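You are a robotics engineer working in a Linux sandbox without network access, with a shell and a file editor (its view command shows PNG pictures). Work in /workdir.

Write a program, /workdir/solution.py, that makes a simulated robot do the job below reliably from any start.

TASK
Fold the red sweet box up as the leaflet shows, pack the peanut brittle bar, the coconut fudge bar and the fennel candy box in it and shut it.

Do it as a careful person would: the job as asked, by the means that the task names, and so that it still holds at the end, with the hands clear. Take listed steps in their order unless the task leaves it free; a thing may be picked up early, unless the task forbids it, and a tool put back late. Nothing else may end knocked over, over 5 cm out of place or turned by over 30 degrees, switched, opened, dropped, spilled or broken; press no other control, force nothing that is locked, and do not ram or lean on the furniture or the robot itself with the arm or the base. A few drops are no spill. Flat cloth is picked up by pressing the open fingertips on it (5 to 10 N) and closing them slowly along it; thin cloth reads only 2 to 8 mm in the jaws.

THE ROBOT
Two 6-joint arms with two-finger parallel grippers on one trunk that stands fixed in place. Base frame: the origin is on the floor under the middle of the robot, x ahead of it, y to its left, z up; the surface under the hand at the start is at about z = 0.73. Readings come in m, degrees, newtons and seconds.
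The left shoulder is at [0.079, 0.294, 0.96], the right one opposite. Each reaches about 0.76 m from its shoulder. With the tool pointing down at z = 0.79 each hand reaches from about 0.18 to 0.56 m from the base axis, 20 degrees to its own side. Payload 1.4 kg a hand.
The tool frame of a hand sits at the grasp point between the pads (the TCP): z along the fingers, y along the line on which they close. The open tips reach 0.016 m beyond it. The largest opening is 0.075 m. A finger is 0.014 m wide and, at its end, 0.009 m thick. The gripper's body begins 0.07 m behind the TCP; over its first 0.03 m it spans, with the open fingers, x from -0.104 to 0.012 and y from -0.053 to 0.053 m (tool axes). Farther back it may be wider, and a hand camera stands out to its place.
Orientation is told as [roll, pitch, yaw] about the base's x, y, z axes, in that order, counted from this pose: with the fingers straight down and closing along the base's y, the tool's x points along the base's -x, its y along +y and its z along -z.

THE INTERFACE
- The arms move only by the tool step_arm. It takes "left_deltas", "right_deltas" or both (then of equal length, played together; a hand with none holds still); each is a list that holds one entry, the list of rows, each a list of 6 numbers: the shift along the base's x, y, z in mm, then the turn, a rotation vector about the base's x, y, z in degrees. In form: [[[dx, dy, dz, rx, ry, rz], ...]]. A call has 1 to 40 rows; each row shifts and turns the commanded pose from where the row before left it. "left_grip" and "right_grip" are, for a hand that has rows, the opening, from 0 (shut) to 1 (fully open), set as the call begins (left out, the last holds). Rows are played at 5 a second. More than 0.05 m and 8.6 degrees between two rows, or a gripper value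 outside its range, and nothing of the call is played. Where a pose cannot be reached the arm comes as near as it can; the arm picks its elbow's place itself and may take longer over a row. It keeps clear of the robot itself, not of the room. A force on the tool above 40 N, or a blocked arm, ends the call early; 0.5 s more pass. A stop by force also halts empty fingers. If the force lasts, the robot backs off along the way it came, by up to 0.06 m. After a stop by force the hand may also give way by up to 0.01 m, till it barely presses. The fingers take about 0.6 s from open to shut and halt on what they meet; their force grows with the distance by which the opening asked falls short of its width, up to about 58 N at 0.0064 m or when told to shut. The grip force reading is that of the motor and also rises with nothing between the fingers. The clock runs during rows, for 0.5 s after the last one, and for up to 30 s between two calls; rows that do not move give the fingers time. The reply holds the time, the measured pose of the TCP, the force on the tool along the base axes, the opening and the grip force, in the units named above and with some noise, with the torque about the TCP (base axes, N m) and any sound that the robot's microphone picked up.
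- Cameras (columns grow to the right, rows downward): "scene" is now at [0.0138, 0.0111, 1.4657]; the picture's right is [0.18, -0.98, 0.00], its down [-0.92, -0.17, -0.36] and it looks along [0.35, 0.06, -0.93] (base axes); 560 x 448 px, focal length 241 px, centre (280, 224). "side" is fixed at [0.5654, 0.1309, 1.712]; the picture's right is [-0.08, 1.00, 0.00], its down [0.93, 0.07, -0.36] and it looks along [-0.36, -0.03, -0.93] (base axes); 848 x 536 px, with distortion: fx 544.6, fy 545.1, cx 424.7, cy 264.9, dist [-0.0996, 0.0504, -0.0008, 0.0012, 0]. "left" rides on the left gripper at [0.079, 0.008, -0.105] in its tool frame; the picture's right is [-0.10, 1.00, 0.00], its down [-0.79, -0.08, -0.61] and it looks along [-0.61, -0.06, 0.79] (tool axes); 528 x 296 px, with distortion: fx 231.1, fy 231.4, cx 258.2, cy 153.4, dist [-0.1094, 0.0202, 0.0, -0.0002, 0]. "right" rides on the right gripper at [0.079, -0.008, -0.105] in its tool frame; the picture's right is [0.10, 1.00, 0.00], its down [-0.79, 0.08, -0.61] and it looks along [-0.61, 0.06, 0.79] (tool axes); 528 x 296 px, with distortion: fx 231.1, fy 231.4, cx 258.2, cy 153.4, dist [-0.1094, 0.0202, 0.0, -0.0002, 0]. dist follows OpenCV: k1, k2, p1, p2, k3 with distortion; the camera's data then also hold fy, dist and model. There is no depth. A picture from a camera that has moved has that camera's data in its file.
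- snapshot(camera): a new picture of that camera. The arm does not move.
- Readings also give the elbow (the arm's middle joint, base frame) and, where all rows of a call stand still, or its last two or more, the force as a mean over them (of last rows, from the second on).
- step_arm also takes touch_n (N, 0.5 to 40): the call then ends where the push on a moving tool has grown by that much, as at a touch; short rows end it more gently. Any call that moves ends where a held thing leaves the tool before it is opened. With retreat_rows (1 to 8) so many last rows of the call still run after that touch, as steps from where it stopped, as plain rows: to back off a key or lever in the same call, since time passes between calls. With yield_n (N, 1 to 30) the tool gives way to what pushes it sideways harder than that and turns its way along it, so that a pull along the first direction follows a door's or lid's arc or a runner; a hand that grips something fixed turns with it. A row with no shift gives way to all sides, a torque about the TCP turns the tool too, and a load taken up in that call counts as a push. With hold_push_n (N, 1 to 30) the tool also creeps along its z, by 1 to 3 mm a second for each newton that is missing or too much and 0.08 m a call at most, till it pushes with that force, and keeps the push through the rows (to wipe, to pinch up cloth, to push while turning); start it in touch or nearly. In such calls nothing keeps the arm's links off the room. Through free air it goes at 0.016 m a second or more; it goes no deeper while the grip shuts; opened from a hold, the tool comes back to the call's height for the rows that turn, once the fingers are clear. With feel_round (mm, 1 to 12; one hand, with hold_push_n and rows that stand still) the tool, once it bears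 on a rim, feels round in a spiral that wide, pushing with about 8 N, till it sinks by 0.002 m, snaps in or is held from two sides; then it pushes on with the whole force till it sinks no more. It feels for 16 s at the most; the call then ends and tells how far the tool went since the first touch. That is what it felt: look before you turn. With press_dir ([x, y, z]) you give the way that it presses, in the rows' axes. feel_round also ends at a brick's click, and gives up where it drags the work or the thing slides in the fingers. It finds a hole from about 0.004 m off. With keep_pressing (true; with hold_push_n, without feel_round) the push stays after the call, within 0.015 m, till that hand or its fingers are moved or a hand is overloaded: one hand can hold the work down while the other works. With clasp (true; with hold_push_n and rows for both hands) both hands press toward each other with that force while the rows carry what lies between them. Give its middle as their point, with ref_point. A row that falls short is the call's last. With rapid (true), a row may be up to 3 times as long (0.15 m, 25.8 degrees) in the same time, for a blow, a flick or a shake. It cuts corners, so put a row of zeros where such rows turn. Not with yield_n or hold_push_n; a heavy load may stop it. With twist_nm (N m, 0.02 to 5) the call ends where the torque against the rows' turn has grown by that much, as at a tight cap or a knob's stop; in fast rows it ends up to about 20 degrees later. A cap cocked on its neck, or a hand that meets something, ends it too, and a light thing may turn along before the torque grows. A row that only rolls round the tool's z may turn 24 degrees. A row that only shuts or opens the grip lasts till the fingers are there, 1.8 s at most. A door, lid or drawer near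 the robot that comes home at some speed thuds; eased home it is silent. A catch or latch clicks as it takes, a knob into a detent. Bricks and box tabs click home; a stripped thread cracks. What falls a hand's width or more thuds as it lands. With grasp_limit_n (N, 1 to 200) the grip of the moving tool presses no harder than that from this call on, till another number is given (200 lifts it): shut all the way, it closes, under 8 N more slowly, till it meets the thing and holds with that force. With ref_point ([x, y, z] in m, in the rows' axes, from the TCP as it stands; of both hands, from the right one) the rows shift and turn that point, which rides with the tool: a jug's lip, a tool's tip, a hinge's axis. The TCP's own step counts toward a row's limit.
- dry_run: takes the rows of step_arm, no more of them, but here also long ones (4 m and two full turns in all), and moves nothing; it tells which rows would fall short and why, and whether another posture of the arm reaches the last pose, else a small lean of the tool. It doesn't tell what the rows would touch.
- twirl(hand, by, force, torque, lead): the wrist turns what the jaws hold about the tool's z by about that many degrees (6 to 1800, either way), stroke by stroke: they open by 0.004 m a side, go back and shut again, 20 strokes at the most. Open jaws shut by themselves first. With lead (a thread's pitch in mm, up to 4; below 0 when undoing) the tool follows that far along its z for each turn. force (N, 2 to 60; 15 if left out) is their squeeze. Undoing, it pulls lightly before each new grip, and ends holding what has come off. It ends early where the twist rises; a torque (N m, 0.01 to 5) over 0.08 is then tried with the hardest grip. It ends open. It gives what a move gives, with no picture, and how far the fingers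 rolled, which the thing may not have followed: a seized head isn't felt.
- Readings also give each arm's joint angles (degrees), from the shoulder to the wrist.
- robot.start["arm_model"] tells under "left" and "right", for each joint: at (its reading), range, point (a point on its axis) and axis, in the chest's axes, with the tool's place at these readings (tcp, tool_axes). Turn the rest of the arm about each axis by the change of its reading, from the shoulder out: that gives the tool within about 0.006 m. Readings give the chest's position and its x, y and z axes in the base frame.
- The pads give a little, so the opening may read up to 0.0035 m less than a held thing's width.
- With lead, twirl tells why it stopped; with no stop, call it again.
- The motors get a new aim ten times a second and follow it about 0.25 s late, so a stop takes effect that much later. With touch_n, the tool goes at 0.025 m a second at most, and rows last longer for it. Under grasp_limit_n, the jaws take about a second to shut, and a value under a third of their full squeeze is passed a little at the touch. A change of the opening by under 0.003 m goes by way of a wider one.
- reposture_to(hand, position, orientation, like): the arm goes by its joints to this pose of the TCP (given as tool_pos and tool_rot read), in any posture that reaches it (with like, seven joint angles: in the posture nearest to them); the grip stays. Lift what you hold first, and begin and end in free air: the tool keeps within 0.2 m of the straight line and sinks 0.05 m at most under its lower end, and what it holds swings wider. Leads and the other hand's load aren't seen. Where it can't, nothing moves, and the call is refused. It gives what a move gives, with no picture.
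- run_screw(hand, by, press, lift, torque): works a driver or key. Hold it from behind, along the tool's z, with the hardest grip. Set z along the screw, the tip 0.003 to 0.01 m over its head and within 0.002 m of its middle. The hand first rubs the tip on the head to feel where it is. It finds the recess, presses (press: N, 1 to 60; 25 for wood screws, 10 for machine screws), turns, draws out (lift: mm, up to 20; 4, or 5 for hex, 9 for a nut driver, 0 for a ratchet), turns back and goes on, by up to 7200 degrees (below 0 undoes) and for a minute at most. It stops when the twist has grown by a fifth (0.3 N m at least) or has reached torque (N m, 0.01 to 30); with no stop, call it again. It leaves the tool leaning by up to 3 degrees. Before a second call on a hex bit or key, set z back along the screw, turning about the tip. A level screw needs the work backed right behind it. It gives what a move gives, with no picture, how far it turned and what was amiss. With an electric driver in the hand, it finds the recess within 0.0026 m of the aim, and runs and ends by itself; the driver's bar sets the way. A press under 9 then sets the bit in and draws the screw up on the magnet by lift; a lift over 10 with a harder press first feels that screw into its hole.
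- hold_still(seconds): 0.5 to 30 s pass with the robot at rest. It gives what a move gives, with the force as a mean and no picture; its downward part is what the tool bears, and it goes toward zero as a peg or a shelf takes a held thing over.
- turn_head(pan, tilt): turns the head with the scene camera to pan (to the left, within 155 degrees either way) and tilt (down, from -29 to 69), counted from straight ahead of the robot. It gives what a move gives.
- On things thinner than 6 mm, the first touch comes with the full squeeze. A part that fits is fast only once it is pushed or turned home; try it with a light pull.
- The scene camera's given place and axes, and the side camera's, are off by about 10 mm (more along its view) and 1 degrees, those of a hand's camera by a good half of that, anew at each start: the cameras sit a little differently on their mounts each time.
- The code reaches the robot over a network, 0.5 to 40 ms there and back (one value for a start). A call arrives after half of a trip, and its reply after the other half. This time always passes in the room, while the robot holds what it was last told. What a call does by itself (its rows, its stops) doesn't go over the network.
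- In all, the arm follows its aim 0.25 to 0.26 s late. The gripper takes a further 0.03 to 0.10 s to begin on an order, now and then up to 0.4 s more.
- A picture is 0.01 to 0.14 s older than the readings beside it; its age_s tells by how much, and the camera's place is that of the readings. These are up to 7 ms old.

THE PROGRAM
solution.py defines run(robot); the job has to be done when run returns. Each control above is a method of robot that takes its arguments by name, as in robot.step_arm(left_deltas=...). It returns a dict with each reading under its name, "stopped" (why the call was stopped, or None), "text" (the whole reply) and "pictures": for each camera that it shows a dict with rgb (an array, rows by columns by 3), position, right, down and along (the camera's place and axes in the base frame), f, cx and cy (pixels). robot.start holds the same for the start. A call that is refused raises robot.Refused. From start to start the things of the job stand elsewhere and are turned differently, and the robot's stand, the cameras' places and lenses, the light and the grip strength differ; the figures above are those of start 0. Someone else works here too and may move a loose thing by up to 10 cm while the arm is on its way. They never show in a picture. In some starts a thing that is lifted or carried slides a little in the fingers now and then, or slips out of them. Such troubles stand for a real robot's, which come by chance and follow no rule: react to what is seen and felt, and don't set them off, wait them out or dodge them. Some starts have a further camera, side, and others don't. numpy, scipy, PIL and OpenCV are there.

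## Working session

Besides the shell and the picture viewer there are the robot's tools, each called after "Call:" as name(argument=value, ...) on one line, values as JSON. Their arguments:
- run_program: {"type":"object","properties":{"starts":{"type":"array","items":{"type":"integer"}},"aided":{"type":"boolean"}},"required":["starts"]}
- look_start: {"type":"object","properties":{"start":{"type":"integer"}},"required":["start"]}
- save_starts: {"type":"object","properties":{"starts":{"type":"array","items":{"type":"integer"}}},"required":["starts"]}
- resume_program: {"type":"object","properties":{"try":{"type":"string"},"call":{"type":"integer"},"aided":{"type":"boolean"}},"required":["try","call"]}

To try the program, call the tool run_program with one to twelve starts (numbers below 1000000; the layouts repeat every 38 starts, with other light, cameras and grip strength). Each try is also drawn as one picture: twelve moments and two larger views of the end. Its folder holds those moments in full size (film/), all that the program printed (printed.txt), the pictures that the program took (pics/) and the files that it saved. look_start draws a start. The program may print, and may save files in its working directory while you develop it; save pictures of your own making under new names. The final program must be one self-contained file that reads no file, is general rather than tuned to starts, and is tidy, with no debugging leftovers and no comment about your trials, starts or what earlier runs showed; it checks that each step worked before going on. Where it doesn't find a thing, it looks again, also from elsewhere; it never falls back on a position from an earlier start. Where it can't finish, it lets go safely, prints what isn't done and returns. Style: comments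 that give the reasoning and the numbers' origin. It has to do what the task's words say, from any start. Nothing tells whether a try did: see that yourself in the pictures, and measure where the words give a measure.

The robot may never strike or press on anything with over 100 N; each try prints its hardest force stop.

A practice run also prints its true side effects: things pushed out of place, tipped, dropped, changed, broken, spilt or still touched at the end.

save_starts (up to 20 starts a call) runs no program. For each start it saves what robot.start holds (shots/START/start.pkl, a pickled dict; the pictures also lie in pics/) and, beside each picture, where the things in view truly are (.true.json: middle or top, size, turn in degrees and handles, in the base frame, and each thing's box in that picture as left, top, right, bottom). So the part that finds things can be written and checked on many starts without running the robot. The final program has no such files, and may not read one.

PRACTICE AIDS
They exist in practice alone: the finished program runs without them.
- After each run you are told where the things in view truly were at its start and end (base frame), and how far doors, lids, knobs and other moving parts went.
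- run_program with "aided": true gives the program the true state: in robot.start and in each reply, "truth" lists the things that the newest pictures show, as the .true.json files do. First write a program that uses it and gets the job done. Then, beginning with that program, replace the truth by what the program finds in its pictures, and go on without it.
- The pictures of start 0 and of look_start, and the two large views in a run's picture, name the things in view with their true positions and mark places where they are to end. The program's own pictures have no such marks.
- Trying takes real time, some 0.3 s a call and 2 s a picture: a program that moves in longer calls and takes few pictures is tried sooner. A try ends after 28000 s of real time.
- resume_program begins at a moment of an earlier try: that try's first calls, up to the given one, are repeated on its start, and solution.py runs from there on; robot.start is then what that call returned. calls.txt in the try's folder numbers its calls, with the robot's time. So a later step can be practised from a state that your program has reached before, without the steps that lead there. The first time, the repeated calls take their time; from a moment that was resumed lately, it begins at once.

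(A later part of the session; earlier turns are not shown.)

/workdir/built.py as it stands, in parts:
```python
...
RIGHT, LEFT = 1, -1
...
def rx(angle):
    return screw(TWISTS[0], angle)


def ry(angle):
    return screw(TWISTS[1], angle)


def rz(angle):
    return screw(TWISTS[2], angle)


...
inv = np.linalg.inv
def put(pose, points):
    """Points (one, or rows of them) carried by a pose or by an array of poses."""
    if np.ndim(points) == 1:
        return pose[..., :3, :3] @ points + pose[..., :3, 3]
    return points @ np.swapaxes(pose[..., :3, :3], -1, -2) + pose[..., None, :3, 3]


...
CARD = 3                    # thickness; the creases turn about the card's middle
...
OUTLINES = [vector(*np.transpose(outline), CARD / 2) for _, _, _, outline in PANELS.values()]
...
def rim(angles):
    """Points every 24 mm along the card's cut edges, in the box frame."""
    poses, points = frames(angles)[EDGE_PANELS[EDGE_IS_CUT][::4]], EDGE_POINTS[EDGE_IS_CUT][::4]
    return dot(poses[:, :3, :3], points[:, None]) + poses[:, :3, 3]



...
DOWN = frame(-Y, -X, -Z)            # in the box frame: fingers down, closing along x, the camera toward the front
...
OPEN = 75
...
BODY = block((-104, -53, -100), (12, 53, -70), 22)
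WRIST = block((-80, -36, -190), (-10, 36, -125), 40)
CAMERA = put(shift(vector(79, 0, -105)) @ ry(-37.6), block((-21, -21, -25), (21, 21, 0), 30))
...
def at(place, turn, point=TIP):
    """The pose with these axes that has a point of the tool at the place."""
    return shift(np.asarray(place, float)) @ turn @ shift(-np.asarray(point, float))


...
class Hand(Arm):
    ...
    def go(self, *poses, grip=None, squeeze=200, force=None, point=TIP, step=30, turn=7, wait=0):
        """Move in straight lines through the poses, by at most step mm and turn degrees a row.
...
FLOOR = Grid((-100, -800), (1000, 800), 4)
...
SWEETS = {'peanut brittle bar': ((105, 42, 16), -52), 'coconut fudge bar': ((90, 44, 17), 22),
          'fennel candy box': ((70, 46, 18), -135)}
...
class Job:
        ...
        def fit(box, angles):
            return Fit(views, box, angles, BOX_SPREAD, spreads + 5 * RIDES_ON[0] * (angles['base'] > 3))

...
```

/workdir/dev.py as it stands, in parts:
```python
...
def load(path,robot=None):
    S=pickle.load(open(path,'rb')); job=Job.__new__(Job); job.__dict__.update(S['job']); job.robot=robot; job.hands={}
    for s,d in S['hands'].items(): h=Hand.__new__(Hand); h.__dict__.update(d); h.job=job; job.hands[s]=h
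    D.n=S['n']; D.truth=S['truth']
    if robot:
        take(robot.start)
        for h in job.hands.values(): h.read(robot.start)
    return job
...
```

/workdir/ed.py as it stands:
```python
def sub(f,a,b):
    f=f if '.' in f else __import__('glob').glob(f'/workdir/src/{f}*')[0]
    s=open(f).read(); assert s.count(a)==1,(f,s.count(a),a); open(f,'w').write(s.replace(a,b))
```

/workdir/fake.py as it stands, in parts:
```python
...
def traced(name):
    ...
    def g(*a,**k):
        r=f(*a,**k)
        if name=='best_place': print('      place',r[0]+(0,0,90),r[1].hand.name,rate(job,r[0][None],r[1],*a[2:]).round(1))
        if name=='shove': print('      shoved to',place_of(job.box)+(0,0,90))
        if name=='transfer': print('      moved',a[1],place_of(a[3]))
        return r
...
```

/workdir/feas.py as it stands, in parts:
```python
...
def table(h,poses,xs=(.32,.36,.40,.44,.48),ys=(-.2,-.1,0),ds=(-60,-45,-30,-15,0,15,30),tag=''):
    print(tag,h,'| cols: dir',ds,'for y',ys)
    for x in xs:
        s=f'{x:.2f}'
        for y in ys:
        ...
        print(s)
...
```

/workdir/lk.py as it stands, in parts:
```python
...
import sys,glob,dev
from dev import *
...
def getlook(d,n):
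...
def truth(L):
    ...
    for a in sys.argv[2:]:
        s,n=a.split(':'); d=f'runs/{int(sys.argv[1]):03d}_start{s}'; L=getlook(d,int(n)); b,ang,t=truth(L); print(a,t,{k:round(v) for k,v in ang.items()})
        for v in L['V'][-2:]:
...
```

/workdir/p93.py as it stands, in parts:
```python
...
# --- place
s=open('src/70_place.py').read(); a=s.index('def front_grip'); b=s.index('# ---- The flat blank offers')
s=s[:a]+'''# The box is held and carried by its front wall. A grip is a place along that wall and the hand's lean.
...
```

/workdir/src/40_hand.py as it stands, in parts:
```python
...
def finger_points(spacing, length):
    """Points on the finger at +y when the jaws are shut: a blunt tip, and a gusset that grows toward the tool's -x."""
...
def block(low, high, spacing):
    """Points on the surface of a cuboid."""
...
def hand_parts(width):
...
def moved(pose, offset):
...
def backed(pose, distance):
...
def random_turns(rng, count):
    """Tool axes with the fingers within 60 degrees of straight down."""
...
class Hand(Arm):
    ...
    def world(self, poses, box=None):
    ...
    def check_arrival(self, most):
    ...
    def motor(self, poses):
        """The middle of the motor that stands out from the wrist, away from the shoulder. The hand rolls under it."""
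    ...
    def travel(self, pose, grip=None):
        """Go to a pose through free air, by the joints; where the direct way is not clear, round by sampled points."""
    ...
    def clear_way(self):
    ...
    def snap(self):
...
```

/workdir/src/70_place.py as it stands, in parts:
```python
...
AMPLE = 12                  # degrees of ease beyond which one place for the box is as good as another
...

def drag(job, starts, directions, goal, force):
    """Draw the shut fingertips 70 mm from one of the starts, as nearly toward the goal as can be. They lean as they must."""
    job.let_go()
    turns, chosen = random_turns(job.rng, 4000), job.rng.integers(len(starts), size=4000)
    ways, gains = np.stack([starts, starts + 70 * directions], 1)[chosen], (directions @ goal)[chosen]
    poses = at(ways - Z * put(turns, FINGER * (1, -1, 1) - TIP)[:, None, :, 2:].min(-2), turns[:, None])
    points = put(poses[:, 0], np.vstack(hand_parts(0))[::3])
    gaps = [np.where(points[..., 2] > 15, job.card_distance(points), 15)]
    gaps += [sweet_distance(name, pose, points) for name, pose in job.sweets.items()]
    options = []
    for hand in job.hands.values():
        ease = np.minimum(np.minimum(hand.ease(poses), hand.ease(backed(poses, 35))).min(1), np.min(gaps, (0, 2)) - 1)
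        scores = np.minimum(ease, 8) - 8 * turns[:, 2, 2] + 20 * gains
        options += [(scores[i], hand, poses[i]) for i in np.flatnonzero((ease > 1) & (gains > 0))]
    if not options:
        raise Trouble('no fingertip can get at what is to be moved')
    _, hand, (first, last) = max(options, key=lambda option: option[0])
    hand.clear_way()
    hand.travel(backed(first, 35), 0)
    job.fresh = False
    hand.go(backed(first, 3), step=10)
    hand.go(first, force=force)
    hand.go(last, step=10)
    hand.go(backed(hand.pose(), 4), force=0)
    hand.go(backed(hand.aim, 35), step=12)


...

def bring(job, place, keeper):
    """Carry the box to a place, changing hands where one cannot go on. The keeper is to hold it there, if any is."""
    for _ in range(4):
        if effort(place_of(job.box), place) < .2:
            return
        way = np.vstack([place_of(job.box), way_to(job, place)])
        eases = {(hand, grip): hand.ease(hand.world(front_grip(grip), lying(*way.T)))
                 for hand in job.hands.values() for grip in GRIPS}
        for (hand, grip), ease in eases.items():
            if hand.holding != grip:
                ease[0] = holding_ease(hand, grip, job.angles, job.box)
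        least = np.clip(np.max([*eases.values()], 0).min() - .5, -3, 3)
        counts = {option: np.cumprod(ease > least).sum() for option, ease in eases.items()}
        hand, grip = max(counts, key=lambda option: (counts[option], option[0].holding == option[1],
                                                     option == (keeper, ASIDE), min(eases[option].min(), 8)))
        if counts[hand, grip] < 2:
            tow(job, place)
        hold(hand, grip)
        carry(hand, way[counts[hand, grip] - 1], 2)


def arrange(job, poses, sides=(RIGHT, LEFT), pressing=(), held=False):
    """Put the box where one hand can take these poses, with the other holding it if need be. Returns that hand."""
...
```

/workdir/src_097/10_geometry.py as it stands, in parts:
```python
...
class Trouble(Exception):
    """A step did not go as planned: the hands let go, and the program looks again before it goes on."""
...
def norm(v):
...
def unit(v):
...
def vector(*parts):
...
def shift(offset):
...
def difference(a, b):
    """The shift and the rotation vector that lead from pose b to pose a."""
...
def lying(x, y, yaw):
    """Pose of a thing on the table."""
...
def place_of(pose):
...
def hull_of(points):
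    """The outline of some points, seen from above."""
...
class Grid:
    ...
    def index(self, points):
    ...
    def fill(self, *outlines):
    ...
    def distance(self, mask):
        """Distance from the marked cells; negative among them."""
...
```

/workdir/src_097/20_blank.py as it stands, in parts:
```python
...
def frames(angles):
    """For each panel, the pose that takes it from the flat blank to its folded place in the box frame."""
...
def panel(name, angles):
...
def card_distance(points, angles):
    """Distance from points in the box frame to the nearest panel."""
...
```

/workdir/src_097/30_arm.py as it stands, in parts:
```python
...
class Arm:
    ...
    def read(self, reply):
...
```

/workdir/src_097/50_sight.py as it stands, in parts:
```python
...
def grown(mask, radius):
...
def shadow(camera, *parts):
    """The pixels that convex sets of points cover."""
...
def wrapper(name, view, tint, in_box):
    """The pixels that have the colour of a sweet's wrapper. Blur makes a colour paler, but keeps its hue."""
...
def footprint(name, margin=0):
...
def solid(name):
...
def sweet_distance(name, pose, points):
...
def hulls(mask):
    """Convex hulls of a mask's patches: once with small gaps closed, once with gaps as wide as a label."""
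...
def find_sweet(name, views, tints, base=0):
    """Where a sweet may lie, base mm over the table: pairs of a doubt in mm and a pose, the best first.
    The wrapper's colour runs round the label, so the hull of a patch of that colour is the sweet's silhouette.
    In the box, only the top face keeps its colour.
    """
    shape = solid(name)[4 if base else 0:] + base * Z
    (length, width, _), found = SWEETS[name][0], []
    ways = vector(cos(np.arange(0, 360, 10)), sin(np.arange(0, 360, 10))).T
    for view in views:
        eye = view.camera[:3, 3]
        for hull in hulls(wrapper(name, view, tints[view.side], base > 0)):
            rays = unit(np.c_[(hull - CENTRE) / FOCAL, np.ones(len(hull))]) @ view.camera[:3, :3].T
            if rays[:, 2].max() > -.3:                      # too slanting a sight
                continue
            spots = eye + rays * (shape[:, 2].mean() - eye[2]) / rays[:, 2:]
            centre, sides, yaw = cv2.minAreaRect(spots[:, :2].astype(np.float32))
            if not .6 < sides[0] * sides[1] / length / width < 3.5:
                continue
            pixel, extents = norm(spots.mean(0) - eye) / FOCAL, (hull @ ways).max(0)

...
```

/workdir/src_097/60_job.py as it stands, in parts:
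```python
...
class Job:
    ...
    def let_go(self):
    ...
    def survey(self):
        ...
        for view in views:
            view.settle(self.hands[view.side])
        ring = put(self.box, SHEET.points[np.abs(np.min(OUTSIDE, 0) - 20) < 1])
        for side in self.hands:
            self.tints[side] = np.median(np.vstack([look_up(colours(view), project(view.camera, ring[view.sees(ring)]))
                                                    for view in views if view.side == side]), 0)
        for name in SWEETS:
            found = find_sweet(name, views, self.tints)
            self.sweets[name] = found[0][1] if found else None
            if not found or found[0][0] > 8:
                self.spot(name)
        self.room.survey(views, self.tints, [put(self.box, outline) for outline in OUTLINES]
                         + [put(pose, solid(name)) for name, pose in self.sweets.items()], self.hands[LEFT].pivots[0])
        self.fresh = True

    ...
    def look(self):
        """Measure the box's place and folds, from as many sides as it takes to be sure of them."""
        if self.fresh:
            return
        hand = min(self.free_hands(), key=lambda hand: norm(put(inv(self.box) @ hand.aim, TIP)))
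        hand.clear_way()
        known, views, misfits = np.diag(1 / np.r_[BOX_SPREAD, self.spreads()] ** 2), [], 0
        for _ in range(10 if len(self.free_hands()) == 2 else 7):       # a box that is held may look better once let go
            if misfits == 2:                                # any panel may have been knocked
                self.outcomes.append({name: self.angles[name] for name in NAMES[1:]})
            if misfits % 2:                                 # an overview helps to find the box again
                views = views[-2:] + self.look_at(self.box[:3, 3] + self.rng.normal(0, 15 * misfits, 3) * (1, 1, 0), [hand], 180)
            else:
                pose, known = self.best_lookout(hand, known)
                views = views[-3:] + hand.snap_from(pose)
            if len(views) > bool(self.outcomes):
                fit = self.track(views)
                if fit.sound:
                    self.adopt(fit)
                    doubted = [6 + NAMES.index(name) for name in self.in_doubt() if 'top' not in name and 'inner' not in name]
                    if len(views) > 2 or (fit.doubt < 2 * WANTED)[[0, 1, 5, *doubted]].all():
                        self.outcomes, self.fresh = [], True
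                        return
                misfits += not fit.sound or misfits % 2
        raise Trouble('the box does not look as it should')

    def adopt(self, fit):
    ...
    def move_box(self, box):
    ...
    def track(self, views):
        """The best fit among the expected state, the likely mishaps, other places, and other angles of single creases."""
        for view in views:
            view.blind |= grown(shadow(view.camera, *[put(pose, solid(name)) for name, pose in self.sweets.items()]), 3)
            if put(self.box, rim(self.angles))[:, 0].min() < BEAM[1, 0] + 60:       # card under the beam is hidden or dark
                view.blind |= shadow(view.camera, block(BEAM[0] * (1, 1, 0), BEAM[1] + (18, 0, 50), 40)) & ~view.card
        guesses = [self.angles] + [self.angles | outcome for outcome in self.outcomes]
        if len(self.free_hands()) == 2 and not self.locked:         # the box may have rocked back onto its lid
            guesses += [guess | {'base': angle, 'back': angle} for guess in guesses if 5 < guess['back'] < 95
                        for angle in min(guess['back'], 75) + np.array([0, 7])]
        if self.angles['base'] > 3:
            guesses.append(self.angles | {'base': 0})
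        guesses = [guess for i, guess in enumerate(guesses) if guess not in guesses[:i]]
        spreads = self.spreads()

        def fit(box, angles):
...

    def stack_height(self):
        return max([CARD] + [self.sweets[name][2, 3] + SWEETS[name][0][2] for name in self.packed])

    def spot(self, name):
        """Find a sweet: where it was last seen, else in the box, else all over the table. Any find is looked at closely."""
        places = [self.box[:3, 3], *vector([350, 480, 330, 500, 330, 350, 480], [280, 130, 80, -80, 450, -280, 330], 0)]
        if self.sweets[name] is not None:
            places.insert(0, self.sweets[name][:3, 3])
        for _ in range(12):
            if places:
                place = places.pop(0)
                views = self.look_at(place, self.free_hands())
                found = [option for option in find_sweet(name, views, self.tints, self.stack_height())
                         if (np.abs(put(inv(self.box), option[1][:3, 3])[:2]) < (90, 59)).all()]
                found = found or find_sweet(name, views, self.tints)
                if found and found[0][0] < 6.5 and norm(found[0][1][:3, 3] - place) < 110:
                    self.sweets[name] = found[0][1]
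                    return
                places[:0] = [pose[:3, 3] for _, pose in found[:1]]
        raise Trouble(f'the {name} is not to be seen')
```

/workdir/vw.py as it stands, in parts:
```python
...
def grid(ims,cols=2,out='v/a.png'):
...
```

```bash
cd /workdir; cat > src/75_sweets.py <<'EOF'
# ---------------------------------------------------------------------------------------------------- the sweets

def list_grasps():
    """Grasps across a sweet's width in its own frame, and what each costs: upright, square and in the middle is best."""
    lean, roll, yaw, flip, along = (values.ravel() for values in np.meshgrid(
        np.arange(-50, 51, 5), [0, -7, 7, -14, 14], [0, -12, 12, -24, 24], [90, -90], [0, -22, 22]))
    poses = at(np.outer(along, X), rz(yaw) @ rx(roll) @ ry(lean) @ rz(flip) @ DOWN)
    lift = 2.5 - put(poses, np.vstack(hand_parts(45)))[..., 2].min(-1)
    costs = np.abs(lean) + 3 * np.abs(roll) + 2 * np.abs(yaw) + 2 * np.abs(along)
    return moved(poses, np.outer(lift, Z))[lift < 13], costs[lift < 13]


GRASPS, GRASP_COSTS = list_grasps()
UPRIGHT = GRASPS[GRASP_COSTS == 0]
JAW = finger_points(3, 70)
HOUSING = np.vstack([block(BODY.min(0), BODY.max(0), 12), WRIST, CAMERA])
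STACK = vector(0, -4, 0)            # in the box: here the gripper's body clears the lid, and the fingers the front wall


def opening(name):
    return SWEETS[name][0][1] + 22


def crowding(hand, name, poses):
    """What it costs that the open hand comes near other things in these poses; infinite if it would hit one."""
    job, jaw = hand.job, JAW + Y * opening(name) / 2
    fingers = put(poses, np.vstack([jaw, jaw * (1, -1, 1)]))
    gaps = [sweet_distance(other, place, fingers).min() - 2 for other, place in job.sweets.items() if other != name]
    # The fingers may brush the box's walls, which guide them. The gripper's body must not come down on a panel.
    if min(gaps) > 0:
        gaps.append(job.card_distance(put(poses, HOUSING)).min() - 5)
    if min(gaps) > 0:
        gaps.append(job.card_distance(fingers).min() + .7)
    if min(gaps) <= 0:
        return np.inf
    return 5 * np.maximum(6 - np.array(gaps), 0).sum() + 3 * max(48 - job.card_distance(hand.motor(poses)).min(), 0)


def choose_grasp(job, name, hands, goals=()):
    """The cheapest way to take a sweet, and to lay it at one of the goals if there are any: (hand, grasp, goal), or None."""
    least, choice = np.inf, None
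    for hand in hands:
        for goal in goals if len(goals) else [job.sweets[name]]:
            poses = np.array([moved(end @ GRASPS, up * Z) for end in (job.sweets[name], goal) for up in (0, 45)])
            ease = hand.ease(poses).min(0)
            # Each time that an arm has failed to reach, more room is asked for.
            costs = np.where(ease > min(2 + 1.5 * len(job.awkward), 7), GRASP_COSTS + 3 * np.maximum(AMPLE - ease, 0), np.inf)
            for i in np.argsort(costs):
                if costs[i] < least and (cost := costs[i] + crowding(hand, name, poses[:, i])) < least:
                    least, choice = cost, (hand, GRASPS[i], goal)
    return choice


def held(hand, name):
    return -5 < hand.width - SWEETS[name][0][1] < 8


def lower(hand, pose):
    hand.go(moved(pose, 15 * Z), step=20)
    hand.go(pose, step=8)
    hand.check_arrival(14)


def transfer(name, hand, grasp, goal, height):
    """Pick a sweet up and lay it down at the goal, coming from that height."""
    job = hand.job
    hand.clear_way()
    hand.travel(moved(job.sweets[name] @ grasp, 70 * Z), OPEN)
    # Loose things get moved about, so the last look comes just before the hand goes down.
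    found = [] if in_box(job, job.sweets[name]) else find_sweet(name, [hand.snap()], job.tints)
    if found and norm(found[0][1][:3, 3] - job.sweets[name][:3, 3]) > 12:
        raise Trouble(f'the {name} has moved')
    pose, job.fresh = job.sweets[name] @ grasp, False
    hand.go(moved(pose, 25 * Z), grip=opening(name))
    hand.go(pose, step=10)
    hand.go(grip=0, squeeze=18, wait=6)
    if not held(hand, name):
        hand.go(wait=5)                     # the jaws are sometimes late
    if not held(hand, name):
        hand.go(grip=opening(name), wait=3)
        raise Trouble(f'the jaws missed the {name}')
    hand.load = put(inv(grasp), solid(name))
    try:
        hand.go(moved(pose, 45 * Z), step=15)
        if held(hand, name):
            hand.travel(moved(goal @ grasp, height * Z))
        if held(hand, name):
            lower(hand, goal @ grasp)
        if not held(hand, name):
            raise Trouble(f'the {name} slipped out')
    except Trouble:
        if held(hand, name):                # it is laid back, not dropped
            hand.go(moved(hand.pose(), 40 * Z), step=15)
            hand.travel(moved(pose, 45 * Z))
            lower(hand, pose)
            hand.go(grip=opening(name) - 4, wait=3)
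        raise
    finally:
        hand.load = np.zeros((0, 3))
    job.sweets[name] = goal
    hand.go(grip=opening(name) - 4, wait=3)
    hand.go(moved(hand.aim, (height + 20) * Z), step=20)


def room_for(job, name, poses):
    """How far a sweet would lie from the table's edge, the things on the table, the card and the other sweets."""
    outlines = put(poses, block(*footprint(name)[::2], 30))
    gaps = [FLOOR.read(np.minimum(job.room.table, job.room.free), outlines) + 15, job.card_distance(outlines)]
    gaps += [sweet_distance(other, pose, outlines) for other, pose in job.sweets.items() if other != name]
    return np.min(gaps, (0, 2))


def draw_out(job, name):
    """A fingertip drags a sweet that no hand can grasp: in the box to its middle, elsewhere toward open table."""
    pose = job.sweets[name]
    if in_box(job, pose):
        ways, gains = (put(job.box, STACK) - pose[None, :3, 3]) * (1, 1, 0), np.ones(1)
    else:
        ways = put(rz(np.arange(0, 360, 20)), 55 * X)
        now, midway, then = (room_for(job, name, moved(pose, part * ways)) for part in (0, .5, 1))
        gains = np.minimum(then, 30) / 30 + unit(ways) @ unit(vector(400, .7 * pose[1, 3], 0) - pose[:3, 3])
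        ways, gains = (values[np.minimum(midway, then) > np.minimum(now - 3, 10)] for values in (ways, gains))
    if not len(ways):
        raise Trouble(f'the {name} is hemmed in')
    drag(job, put(pose, vector([-20, 0, 20], 0, SWEETS[name][0][2])), ways, gains)


def set_aside(job, name):
    """Lay a sweet where it is easy to pick up again, away from where the box and the hands have been or will be."""
    job.let_go()
    job.spot(name)
    choice = choose_grasp(job, name, job.hands.values())
    if choice is None:
        return draw_out(job, name)
    hand, grasp, _ = choice
    goals = lying(*np.mgrid[140:540:20, -560:561:20, 0:360:30].reshape(3, -1))
    ease = np.minimum(hand.ease(goals @ grasp), np.max([hand.ease(goals @ upright) for upright in UPRIGHT], 0))
    gap, unswept = room_for(job, name, goals), FLOOR.read(FLOOR.distance(job.swept), put(goals, footprint(name))).min(-1)
    # The box is worked on in front of either shoulder, and its panels reach about 300 mm from its middle.
    busy = [job.box[:3, 3], vector(400, 110 * hand.side, 0), vector(400, -110 * hand.side, 0)]
    scores = (np.minimum(unswept, 70) + np.minimum(gap, 60) / 2 + np.minimum(cKDTree(busy).query(goals[:, :3, 3])[0], 360) / 4
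              + 3 * np.minimum(ease, AMPLE) - norm(goals[:, :3, 3] - job.sweets[name][:3, 3]) / 50)
    allowed = np.flatnonzero((gap > 30) & (ease > 5))
    for goal in goals[allowed[np.argsort(-scores[allowed])]]:
        if norm(difference(goal, job.sweets[name])) < 25:
            return
        if np.isfinite(crowding(hand, name, moved(goal @ grasp, np.outer((0, 45), Z)))):
            return transfer(name, hand, grasp, goal, 50)
    draw_out(job, name)


def make_way(job, boxes, poses, spots=np.zeros((0, 3))):
    """Set aside the sweets that the box would meet on its way, or the hands at its end. Tells whether there were any."""
    card = put(boxes, np.vstack([rim(job.angles), block((-93, -59, 0), (93, 59, 1), 24)])).reshape(-1, 3)
    points = np.vstack([card, spots, *[hand.points(hand.world(pose, boxes[-1]), OPEN) for hand, pose, _ in poses]])
    job.swept |= FLOOR.fill(hull_of(points[points[:, 2] < 40]))
    # A sweet that has been moved three times is left where it is: it comes to no harm by being pushed along.
    in_the_way = [name for name, pose in job.sweets.items() if name not in job.packed and job.moves.count(name) < 3
                  and not in_box(job, pose) and sweet_distance(name, pose, points).min() < 20]
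    for name in in_the_way:
        job.moves.append(name)
        set_aside(job, name)
    return bool(in_the_way)


def stowed(job, name):
    """Whether a sweet lies in the box, clear of the strips along the walls where the wings and the flap come down,
    and, if another is to go on top of it, near the middle."""
    pose = inv(job.box) @ job.sweets[name]
    clear = (np.abs(put(pose, footprint(name))[:, :2] - (0, 6)) < (76, 53)).all()
    return clear and (len(job.packed) == len(SWEETS) - 1 or (np.abs(pose[:2, 3] - STACK[:2]) < (24, 16)).all())


def pack(job, name):
    """Stack a sweet in the middle of the box, or as near to it as the one below allows."""
    below = [put(inv(job.box), job.sweets[other][:3, 3]) for other in job.packed[-1:]]
    goal = shift(np.mean([STACK, *below], 0) * (1, 1, 0) + Z * (job.stack_height() + 1))
    side = LEFT if job.sweets[name][1, 3] > -100 else RIGHT
    hand = arrange(job, [moved(goal @ UPRIGHT[0], up * Z) for up in (0, 90)], [side])
    job.spot(name)
    if not stowed(job, name):
        choice = choose_grasp(job, name, [hand], job.box @ goal @ rz([0, 180]))
        if choice is None:
            return draw_out(job, name) if in_box(job, job.sweets[name]) else set_aside(job, name)
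        transfer(name, *choice, 85)
        job.spot(name)
    if stowed(job, name):
        job.packed.append(name)
EOF
python3 - <<'EOF'
from ed import sub
import re
s=open('src/70_place.py').read()
a=s.index('def drag('); b=s.index('def bring(')
new='''def drag(job, starts, ways, gains):
    """Press the shut fingertips on one of the starts and draw them along a way of high gain. They lean as they must."""
    job.let_go()
    count = 4000
    turns, starts, chosen = random_turns(job.rng, count), job.rng.choice(starts, count), job.rng.integers(len(ways), size=count)
    ends = starts + (ways + 12 * unit(ways))[chosen]        # the soft arm trails by that much
    fingers = put(turns, np.vstack(hand_parts(0)[:2]))
    poses = moved(turns[:, None], np.stack([starts, ends], 1) - fingers[range(count), fingers[..., 2].argmin(1), None])
    points = put(poses[:, 0], np.vstack(hand_parts(0))[::3])
    gaps = [job.card_distance(points), *[sweet_distance(name, pose, points) for name, pose in job.sweets.items()]]
    gaps = np.where(points[..., 2] > starts[:, 2:] + 12, np.min(gaps, 0), 15).min(-1)
    options = []
    for hand in job.hands.values():
        ease = np.minimum(np.minimum(hand.ease(poses), hand.ease(backed(poses, 35))).min(1), gaps - 3)
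        scores = np.minimum(ease, 8) - 8 * turns[:, 2, 2] + 20 * gains[chosen]
        options += [(scores[i], hand, poses[i]) for i in np.flatnonzero(ease > 1)]
    if not options:
        raise Trouble('no fingertip can get at what is to be moved')
    _, hand, (first, last) = max(options, key=lambda option: option[0])
    hand.clear_way()
    hand.travel(backed(first, 35), 0)
    job.fresh = False
    hand.go(backed(first, 3), step=10)
    hand.go(first, force=3)
    hand.go(last, step=10)
    hand.go(backed(hand.pose(), 4), force=0)
    hand.go(backed(hand.aim, 35), step=12)


def tow(job, place):
    """Where no hand can get at the front wall, a fingertip on the box's floor drags it some way toward a place."""
    way = 55 * unit((place - place_of(job.box)) * (1, 1, 0))
    drag(job, put(job.box, vector([-50, 0, 50], [[-20], [10], [35]], CARD).reshape(-1, 3)), way[None], np.ones(1))
    job.move_box(moved(job.box, .7 * way))
    raise Trouble('the box had to be towed')


'''
open('src/70_place.py','w').write(s[:a]+new+s[b:])
sub('60','''                found = [option for option in find_sweet(name, views, self.tints, self.stack_height())
                         if (np.abs(put(inv(self.box), option[1][:3, 3])[:2]) < (90, 59)).all()]
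''','''                found = [option for option in find_sweet(name, views, self.tints, self.stack_height()) if self.holds(option[1])]
''')
sub('60','''    def stack_height(self):''','''    def holds(self, pose):
        """Whether a sweet at this pose is in the box."""
        return (np.abs(put(inv(self.box), pose[:3, 3])[:2]) < (90, 59)).all()

    def stack_height(self):''')
s=open('src/75_sweets.py').read()
s=re.sub(r'in_box\(job, ',r'job.holds(',s)
open('src/75_sweets.py','w').write(s)
EOF
grep -n "holds(" src/*.py; sed -n 1,30p src/30_arm.py | head -40; cat build.py ed.py
```

```text
src/60_job.py:294:    def holds(self, pose):
src/60_job.py:310:                found = [option for option in find_sweet(name, views, self.tints, self.stack_height()) if self.holds(option[1])]
src/75_sweets.py:70:    found = [] if job.holds(job.sweets[name]) else find_sweet(name, [hand.snap()], job.tints)
src/75_sweets.py:116:    if job.holds(pose):
src/75_sweets.py:159:                  and not job.holds(pose) and sweet_distance(name, pose, points).min() < 20]
src/75_sweets.py:184:            return draw_out(job, name) if job.holds(job.sweets[name]) else set_aside(job, name)

# ---------------------------------------------------------------------------------------------------- the arms

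TIP = np.array([0, 0, 16.])         # middle of the fingertips, in the tool frame

# The joints are soft. These figures, per joint from the shoulder out, were fitted to the hand cameras' true places.
FRICTION = np.array([.27, .85, .6, .5, .42, .45])       # how far a moving joint trails its command
SAG = np.array([.03, -.1, .35, -.2, 0, .03])            # where it rests, counted from its command
SOFTNESS = 1 / DEG / np.array([72, 65, 80, 12, 12.5, 12.5])     # degrees for each N m of outer load
FLEX = np.array([0, .05, .01, .48, .86, .71])           # unread bending, degrees for each N m of the arm's weight
GIVE = np.array([.06, .07, .06, .07, .11, .1])          # unread share of the lag behind the command
MASSES = np.array([0, 1.4, 1, .5, .4, .6])              # kg, the link after each joint

# What differs from start to start, with its mean and spread: the six joints' zeros, the shift and turn of the
# shoulder, and the shift and turn of the tool.
ERROR_MEAN = np.array([0, 0, .3, 0, 0, 0, 0, 0, 0, 0, -.85, 0, 1.65, 0, 0, 0, 0, 0])
ERROR_SPREAD = np.array([.3, .4, .4, 3, 2, 3, 12, 4, 4, .2, .3, .2, .5, .5, .5, .3, .3, .3])


class Arm:
    """Where an arm truly is, and which commands put it where it should be."""

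    def __init__(self, side, start):
        self.side, self.name = side, 'right' if side == RIGHT else 'left'
        model = start['arm_model'][self.name]
        self.live = [0, 1, 3, 4, 5, 6]                  # the third of the seven listed joints is a dummy
        chest = Z * (1000 * start['chest position'][2] - TABLE)
        self.axes = unit(np.array(model['axis'], float)[self.live])
        self.pivots = 1000 * np.array(model['point'])[self.live] + chest
        self.twists = np.array([twist(axis, point) for axis, point in zip(self.axes, self.pivots)])
import glob,sys
def text(): return '\n\n'.join(open(f).read().rstrip('\n')+'\n' for f in sorted(glob.glob('/workdir/src/*.py')))
if __name__=='__main__':
    open('/workdir/built.py','w').write(text())
    if 'final' in sys.argv: open('/workdir/solution.py','w').write(text())
def sub(f,a,b):
    f=f if '.' in f else __import__('glob').glob(f'/workdir/src/{f}*')[0]
    s=open(f).read(); assert s.count(a)==1,(f,s.count(a),a); open(f,'w').write(s.replace(a,b))
```

```bash
cd /workdir; python3 - <<'EOF'
from ed import sub
sub('60','''                    self.sweets[name] = found[0][1]
                    return
''','''                    self.sweets[name] = found[0][1]
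                    return self.spot_neighbours(name, views)
''')
s=open('src/60_job.py').read()
s=s.rstrip('\n')+'''

    def spot_neighbours(self, name, views):
        """The loose sweets beside one may have been pushed about as well."""
        for other, old in self.sweets.items():
            if other != name and old is not None and not self.holds(old):
                for doubt, pose in find_sweet(other, views, self.tints)[:1]:
                    if doubt < 6 and max(norm(pose[:3, 3] - near[:3, 3]) for near in (old, self.sweets[name])) < 130:
                        self.sweets[other] = pose
'''
open('src/60_job.py','w').write(s)
sub('50','''        for hull in hulls(wrapper(name, view, tints[view.side], base > 0)):
''','''        mask = wrapper(name, view, tints[view.side], base > 0)
        lit = cv2.blur(view.rgb, (3, 3)).max(-1) > 28       # the noise on dark things has any hue
        for hull in [*hulls(mask), *hulls(mask & lit)]:
''')
sub('60','''        guesses = [self.angles] + [self.angles | outcome for outcome in self.outcomes]
''','''            if len(self.locked) == 2:                       # wherever the sweets lie in the box, they hide its inside
                inside = shadow(view.camera, put(self.box, block((-80, -52, CARD), (80, 52, 55), 200)))
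                view.blind |= grown(inside & ~view.card, 2)
        guesses = [self.angles] + [self.angles | outcome for outcome in self.outcomes]
''')
s=open('fake.py').read().replace("print('      moved',a[1],place_of(a[3]))","print('      moved',a[0],place_of(a[3]))")
open('fake.py','w').write(s)
EOF
python3 build.py; cat t45.py; OMP_NUM_THREADS=1 python3 t80.py 97 0 pea 754 757 807 851
```

```text
"""tracker on saved looks: t45.py run [mode]  mode: plain | box | crease"""
from lk import *
import built
track=[c.cell_contents for c in Job.track.__closure__ if getattr(c.cell_contents,'__name__','')=='track'][0]
run=int(sys.argv[1]); mode=sys.argv[2]; part=int(sys.argv[3]); rng=np.random.default_rng(0); N=bad=uns=0; t0=time.process_time()
for i,f in enumerate(sorted(glob.glob(f'runs/{run:03d}_*/looks/*.pkl'))):
    d=f.split('/looks')[0]; n=int(f[-8:-4]); tag=f'{d[14:]}:{n}'
    if (tag not in sys.argv[4:]) if sys.argv[4:] else i%2!=part: continue
    L=getlook(d,n); b,ang,t=truth(L)
    if 'changed' in L:
        H=pickle.load(open(glob.glob(d+'/st/*survey.pkl')[0],'rb'))['hands']
        for v in L['V']: v.blind=v.blind|grown(shadow(H[v.side]['mount'],*hand_parts(v.width)[:3]),3)
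        for k in ('','left '):
            if L['locked'].count(-1 if k else 1): L['angles']|={k+'top':81,k+'inner':99}
    job=Job.__new__(Job); job.box=L['box']; job.angles=dict(L['angles']); job.locked=L['locked']; job.packed=list(L['packed'])
    job.sweets={k:moved(L['G']@true_sweet(k,L['truth']),Z*(L['truth'][k]['centre'][2]*1000-730-SWEETS[k][0][2]/2)) for k in SWEETS if k in L['truth']}
    job.outcomes=L.get('outcomes') if 'outcomes' in L else [L['changed']] if L['changed'] else []
    if 'changed' in L:
        if job.angles['left inner']>90 and 'left inner' in L['changed']: job.outcomes.append({'left outer':52,'left top':45,'left inner':68})
        if job.angles['front']==87: job.outcomes.append({'front ear':0,'left front ear':0}); job.angles|={'front ear':-21,'left front ear':-21}
    job.free_hands=lambda:[s for s,h in L['hold'].items() if not h[0]]
    if mode=='box': job.box=job.box@lying(*rng.uniform(-1,1,3)*(70,70,25))
    if mode=='crease':
        c=[k for k in job.in_doubt() if 'top' not in k]
        if not c: continue
        k=rng.choice(c); job.angles[k]=np.clip(job.angles[k]+rng.choice([-1,1])*rng.uniform(25,50),-20,120); tag+=f' {k}={job.angles[k]:.0f}'
    t1=time.process_time(); fit=track(job,L['V']); e=errors(fit.box,fit.angles,L['G'],{k:t for k,t in L['truth'].items() if t['n']>=L['views'][0]-1 or k=='red sweet box'})
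    big={k:(round(v),round(fit.doubt[6+NAMES.index(k)]),round(float(fit.support[k]),1)) for k,v in e[1].items() if abs(v)>6}; w=bool(big) or norm(e[0][:2])>4 or abs(e[0][2])>1.5; N+=1; bad+=w and fit.sound; uns+=not fit.sound
    if w or not fit.sound or sys.argv[4:]: print(tag,'' if fit.sound else 'UNSOUND',fit.matched,f'{fit.share:.2f} {fit.stray:.4f}',e[0],big,f'cpu{time.process_time()-t1:.1f}')
print(N,'looks',bad,'wrong',uns,'unsound cpu',round(time.process_time()-t0))
754 [168.7  48.6 -93.6] 8 [(np.float64(3.5), array([169.6,  51.1,  85.4]))] [-0.05000000074505806, -0.25]
757 [168.7  48.6 -93.6] 8 [(np.float64(4.2), array([168.2,  50. ,  85.8])), (np.float64(4.5), array([167.6,  50. ,  84.8]))] [-0.05000000074505806, -0.25]
807 [168.7  48.6 -93.6] 8 [(np.float64(4.0), array([171.7,  48.5,  89. ])), (np.float64(4.2), array([172. ,  48.3,  89.4]))] [-0.05000000074505806, -0.25]
851 [168.7  48.6 -93.6] 8 [(np.float64(3.4), array([168.8,  49.5,  86.8])), (np.float64(4.9), array([167.9,  48.8,  85.5]))] [-0.05000000074505806, -0.25]
```

```bash
cd /workdir; python3 - <<'EOF'
from ed import sub
sub('60','''                if fit.sound:
                    self.adopt(fit)''','''                # In the end the edges alone decide: something unknown may hide a part of the card.
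                if fit.sound or (misfits > 6 and fit.share > .68 and fit.stray < .06):
                    self.adopt(fit)''')
s=open('t45.py').read().replace("    L=getlook(d,n); b,ang,t=truth(L)\n","    if 'LOCKED' in os.environ and len(pickle.load(open(f,'rb'))['locked'])<2: continue\n    L=getlook(d,n); b,ang,t=truth(L)\n")
open('t45.py','w').write(s)
EOF
python3 build.py; export OMP_NUM_THREADS=1 LOCKED=1; (timeout 550 python3 t45.py 97 plain 0 > a.txt 2>&1 &) ; timeout 550 python3 t45.py 97 plain 1 > b.txt 2>&1; sleep 15; cut -c1-170 a.txt b.txt; grep -c UNSOUND runs/097*/log.txt | tr '\n' ' '
```

```text
0:960  242 0.80 0.0008 [ 0.   1.1 -2. ] {} cpu0.2
18:795  174 0.78 0.0003 [-0.7  0.3 -0. ] {'front': (-8, 1, 0.9)} cpu1.0
21:662  193 0.82 0.0024 [ 1.6  0.2 -0.7] {'flap': (7, 1, 0.9)} cpu0.1
21:668  453 0.67 0.0085 [ 1.4 -4.2 -0.5] {} cpu3.7
21:752  116 0.66 0.0023 [-0.7  4.4  0.3] {'back': (7, 1, 0.2)} cpu3.6
21:758 UNSOUND 441 0.71 0.0245 [0.3 1.4 0.1] {} cpu3.4
24:919  277 0.74 0.0009 [-0.3  1.2 -1. ] {'left wing': (-101, 1, 1.0)} cpu0.3
24:1048  255 0.64 0.0000 [ 0.4  0.3 -0.1] {'wing': (15, 1, 0.7)} cpu15.3
24:1137 UNSOUND 94 0.60 0.0003 [-1.3  1.1  0.4] {} cpu2.7
26:659 UNSOUND 345 0.76 0.0254 [-1.3 -1.2  0.8] {} cpu1.9
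26:848  232 0.67 0.0001 [-1.2 -1.   0.6] {'lid': (-8, 1, 0.5)} cpu15.1
31:919 UNSOUND 288 0.61 0.0031 [ 1.3 -0.2 -0.2] {} cpu2.0
34:726  180 0.73 0.0003 [ 0.  -1.3 -0.3] {'front': (-10, 1, 0.8)} cpu0.8
34:822 UNSOUND 415 0.59 0.0011 [ 0.5 -7.3  0.1] {'front': (6, 1, 1.0), 'lid': (7, 2, 1.0)} cpu4.0
35:808 UNSOUND 202 0.85 0.0159 [ 0.9 -0.1  0.1] {} cpu1.6
128 looks 9 wrong 6 unsound cpu 419
runs/097_start0/log.txt:1 runs/097_start12/log.txt:2 runs/097_start16/log.txt:0 runs/097_start17/log.txt:0 runs/097_start18/log.txt:0 runs/097_start21/log.txt:6 runs/097_start23/log.txt:0 runs/097_start24/log.txt:21 runs/097_start26/log.txt:7 runs/097_start31/log.txt:47 runs/097_start34/log.txt:64 runs/097_start35/log.txt:13 
```

```bash
cd /workdir; sleep 45; wc -l a.txt b.txt; cut -c1-150 a.txt | head -30; grep -E "^(919|1048|91[0-9]) " runs/097_start24/log.txt | cut -c1-160 | head
```

```text
  21 a.txt
  16 b.txt
  37 total
0:787  197 0.71 0.0010 [ 4.1  0.7 -0.6] {} cpu1.2
17:842 UNSOUND 141 0.59 0.0000 [-0.7  1.2 -0.3] {'back': (11, 1, 0.4)} cpu15.1
18:810  217 0.80 0.0016 [-4.  -0.2  0.9] {'flap': (7, 1, 0.9)} cpu2.5
18:876  199 0.76 0.0011 [-1.3 -1.1  0.3] {'lid': (7, 1, 0.7)} cpu0.1
21:665 UNSOUND 321 0.71 0.0242 [ 1.1 -1.5 -0.3] {} cpu2.5
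21:755 UNSOUND 291 0.71 0.0320 [0.1 1.3 0.2] {'flap': (-8, 1, 1.0)} cpu2.5
21:761 UNSOUND 597 0.70 0.0189 [0.2 1.3 0.1] {} cpu4.2
21:891  256 0.72 0.0008 [ 0.2  0.2 -0.4] {'lid': (-9, 1, 0.6), 'flap': (7, 1, 1.0)} cpu16.7
24:820  169 0.71 0.0026 [ 2.7 -0.5 -1. ] {'flap': (9, 1, 0.8)} cpu1.1
24:992  440 0.69 0.0025 [-0.3  0.4  0.3] {'lid': (7, 2, 0.6)} cpu27.5
24:1051 UNSOUND 334 0.61 0.0017 [ 0.2  0.1 -0.5] {'wing': (-13, 1, 0.5)} cpu25.4
24:1080 UNSOUND 260 0.60 0.0008 [ 0.2 -2.6 -0.4] {} cpu10.2
24:1118 UNSOUND 190 0.61 0.0000 [-0.3  1.2 -0.2] {} cpu14.4
24:1149  325 0.62 0.0010 [ 0.2  0.9 -0.6] {'back': (8, 1, 0.6)} cpu12.4
26:656 UNSOUND 159 0.66 0.0192 [-0.2 -0.1  0.3] {} cpu1.1
26:806 UNSOUND 362 0.74 0.0167 [-1.7  0.8 -0.2] {} cpu2.4
34:749 UNSOUND 93 0.57 0.0009 [0.3 5.1 0.3] {} cpu1.8
34:912  231 0.68 0.0000 [  1.1 -14.7   0.3] {'back': (-13, 3, 1.0), 'lid': (12, 3, 1.0)} cpu2.8
35:783 UNSOUND 161 0.76 0.0158 [ 0.5  0.4 -0. ] {} cpu0.8
35:805 UNSOUND 105 0.81 0.0251 [ 1.1 -1.3 -0.3] {} cpu0.8
130 looks 8 wrong 12 unsound cpu 465
910 1772s fold_wing:2349 l [ 44  61 120] err[ 2 -2 -4][-1 -1  0] F[0. 0. 0.] w60.4 Lwing=142 | box[ 2.1 -1.4  0.2] t0
911 1774s fold_wing:2350 l [119  53 122] err[ 2  1 -2][ 0 -1  0] F[0. 0. 0.] w60.2 Lwing=101 | box[ 2.1 -1.4  0.2] t0
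912 1775s fold_wing:2351 l [155  56 141] err[ 3  2 -1][ 0 -1  0] F[0. 0. 0.] w60.2  | box[ 2.1 -1.4  0.2] t0
914 1779s travel:689 l [137  55 202] err[2 1 0][0 0 0] F[0. 0. 0.] w74.8  | box[ 2.1 -1.4  0.2] t0
916 1779s DRY left hand would fall short: row 14 (row 14: the arm would meet the other arm; short by 0.016 m and 3.0 degrees; another posture of the arm reaches
918 1782s travel:689 l [ 11 -58 299] err[ 0  1 -3][0 0 0] F[0. 0. 0.] w74.8  | box[ 2.1 -1.4  0.2] t0
919 1782s LOOK 2v 276 0.74 0.001 cpu0.3  [370.7 -25.2   0. ] err [-0.3  1.2 -1. ] {'left wing': -101} WRONG
919 1782s TRY fold_wing(-1) 2
919 1782s PLACE [371.9 -24.9  -1. ] left [7.2]
1048 2066s LOOK 3v 298 0.67 0.034 UNSOUND cpu7.5  [393.7  28.8 -20. ] err [ 0.5  0.8 -0.4] {'wing': 18} 
```

```bash
cd /workdir; cat > t83.py <<'EOF'
"""t83.py run start:n.. : stray pixels of a look, at the true state"""
from lk import *
from vw import grid
ims=[]
for tag in sys.argv[2:]:
    s,n=tag.split(':'); L=getlook(f'runs/{int(sys.argv[1]):03d}_start{s}',int(n)); b,ang,t=truth(L)
    for v in L['V'][:2]:
        m=shadow(v.camera,*map(put,b@frames(L['angles']|ang),OUTLINES))&~v.blind; st=grown(m&~v.card,-2); im=v.rgb.copy(); im[st]=(0,255,0); im[v.blind]//=2
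        cv2.putText(im,tag,(5,20),0,.7,(255,255,0),2); ims.append(im)
grid(ims)
EOF
OMP_NUM_THREADS=1 python3 t83.py 97 21:755 35:805 26:656; ls v
```

```text
a.png
avg.npy
b.png
cal.pkl
cal18.pkl
dry.pkl
fits.pkl
keep.npy
m.png
m0.png
m1.png
s.pkl
s0.png
s1.png
```

View /workdir/v/a.png

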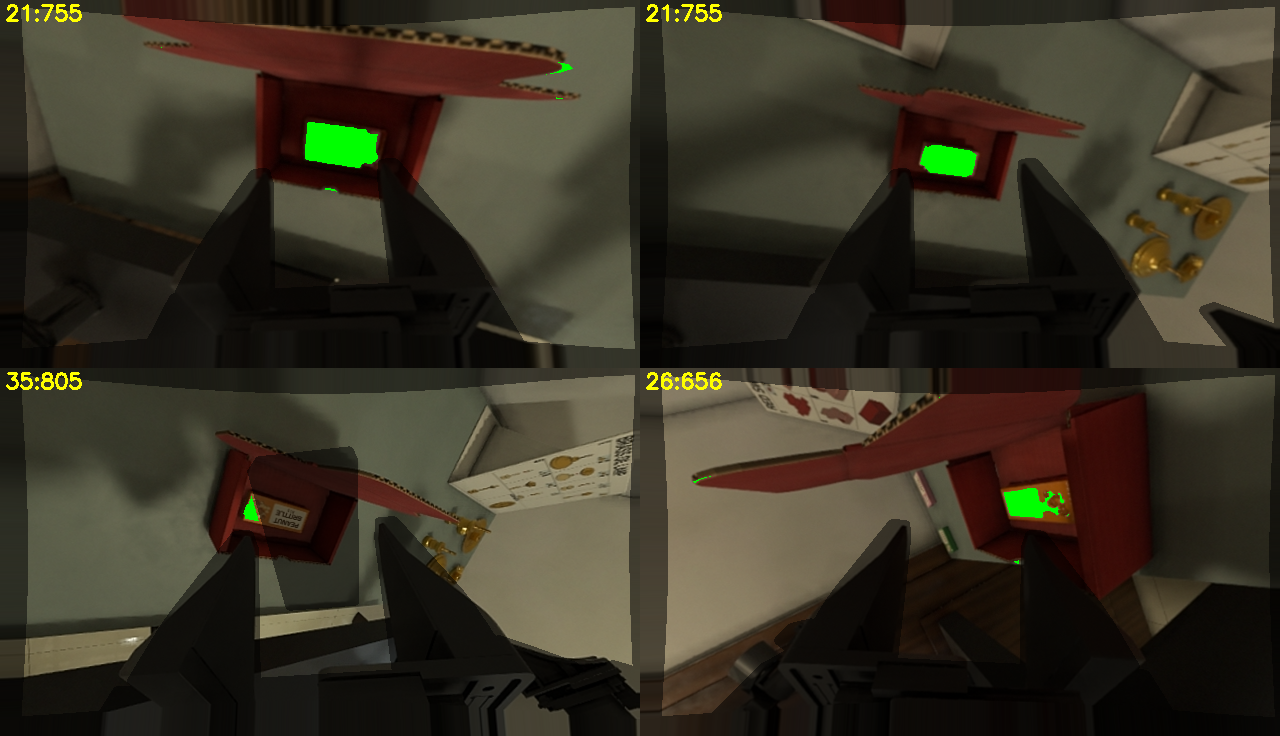

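```bash
cd /workdir; cat >> t45.py <<'EOF'
if 'SHOW' in os.environ:
    from vw import grid
    ims=[]
    for v in L['V']:
        m=shadow(v.camera,*map(put,fit.box@frames(fit.angles),OUTLINES))&~v.blind; st=grown(m&~v.card,-2); im=v.rgb.copy(); im[st]=(0,255,0); im[v.blind]//=2; ims.append(im)
    grid(ims)
EOF
SHOW=1 OMP_NUM_THREADS=1 python3 t45.py 97 plain 0 21:755; grep -n "len(self.locked) == 2" -B8 -A4 built.py
```

```text
21:755 UNSOUND 291 0.71 0.0320 [0.1 1.3 0.2] {'flap': (-8, 1, 1.0)} cpu1.8
1 looks 0 wrong 1 unsound cpu 2
1404-        self.box = box
1405-
1406-    def track(self, views):
1407-        """The best fit among the expected state, the likely mishaps, other places, and other angles of single creases."""
1408-        for view in views:
1409-            view.blind |= grown(shadow(view.camera, *[put(pose, solid(name)) for name, pose in self.sweets.items()]), 3)
1410-            if put(self.box, rim(self.angles))[:, 0].min() < BEAM[1, 0] + 60:       # card under the beam is hidden or dark
1411-                view.blind |= shadow(view.camera, block(BEAM[0] * (1, 1, 0), BEAM[1] + (18, 0, 50), 40)) & ~view.card
1412:            if len(self.locked) == 2:                       # wherever the sweets lie in the box, they hide its inside
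1413-                inside = shadow(view.camera, put(self.box, block((-80, -52, CARD), (80, 52, 55), 200)))
1414-                view.blind |= grown(inside & ~view.card, 2)
1415-        guesses = [self.angles] + [self.angles | outcome for outcome in self.outcomes]
1416-        if len(self.free_hands()) == 2 and not self.locked:         # the box may have rocked back onto its lid
```

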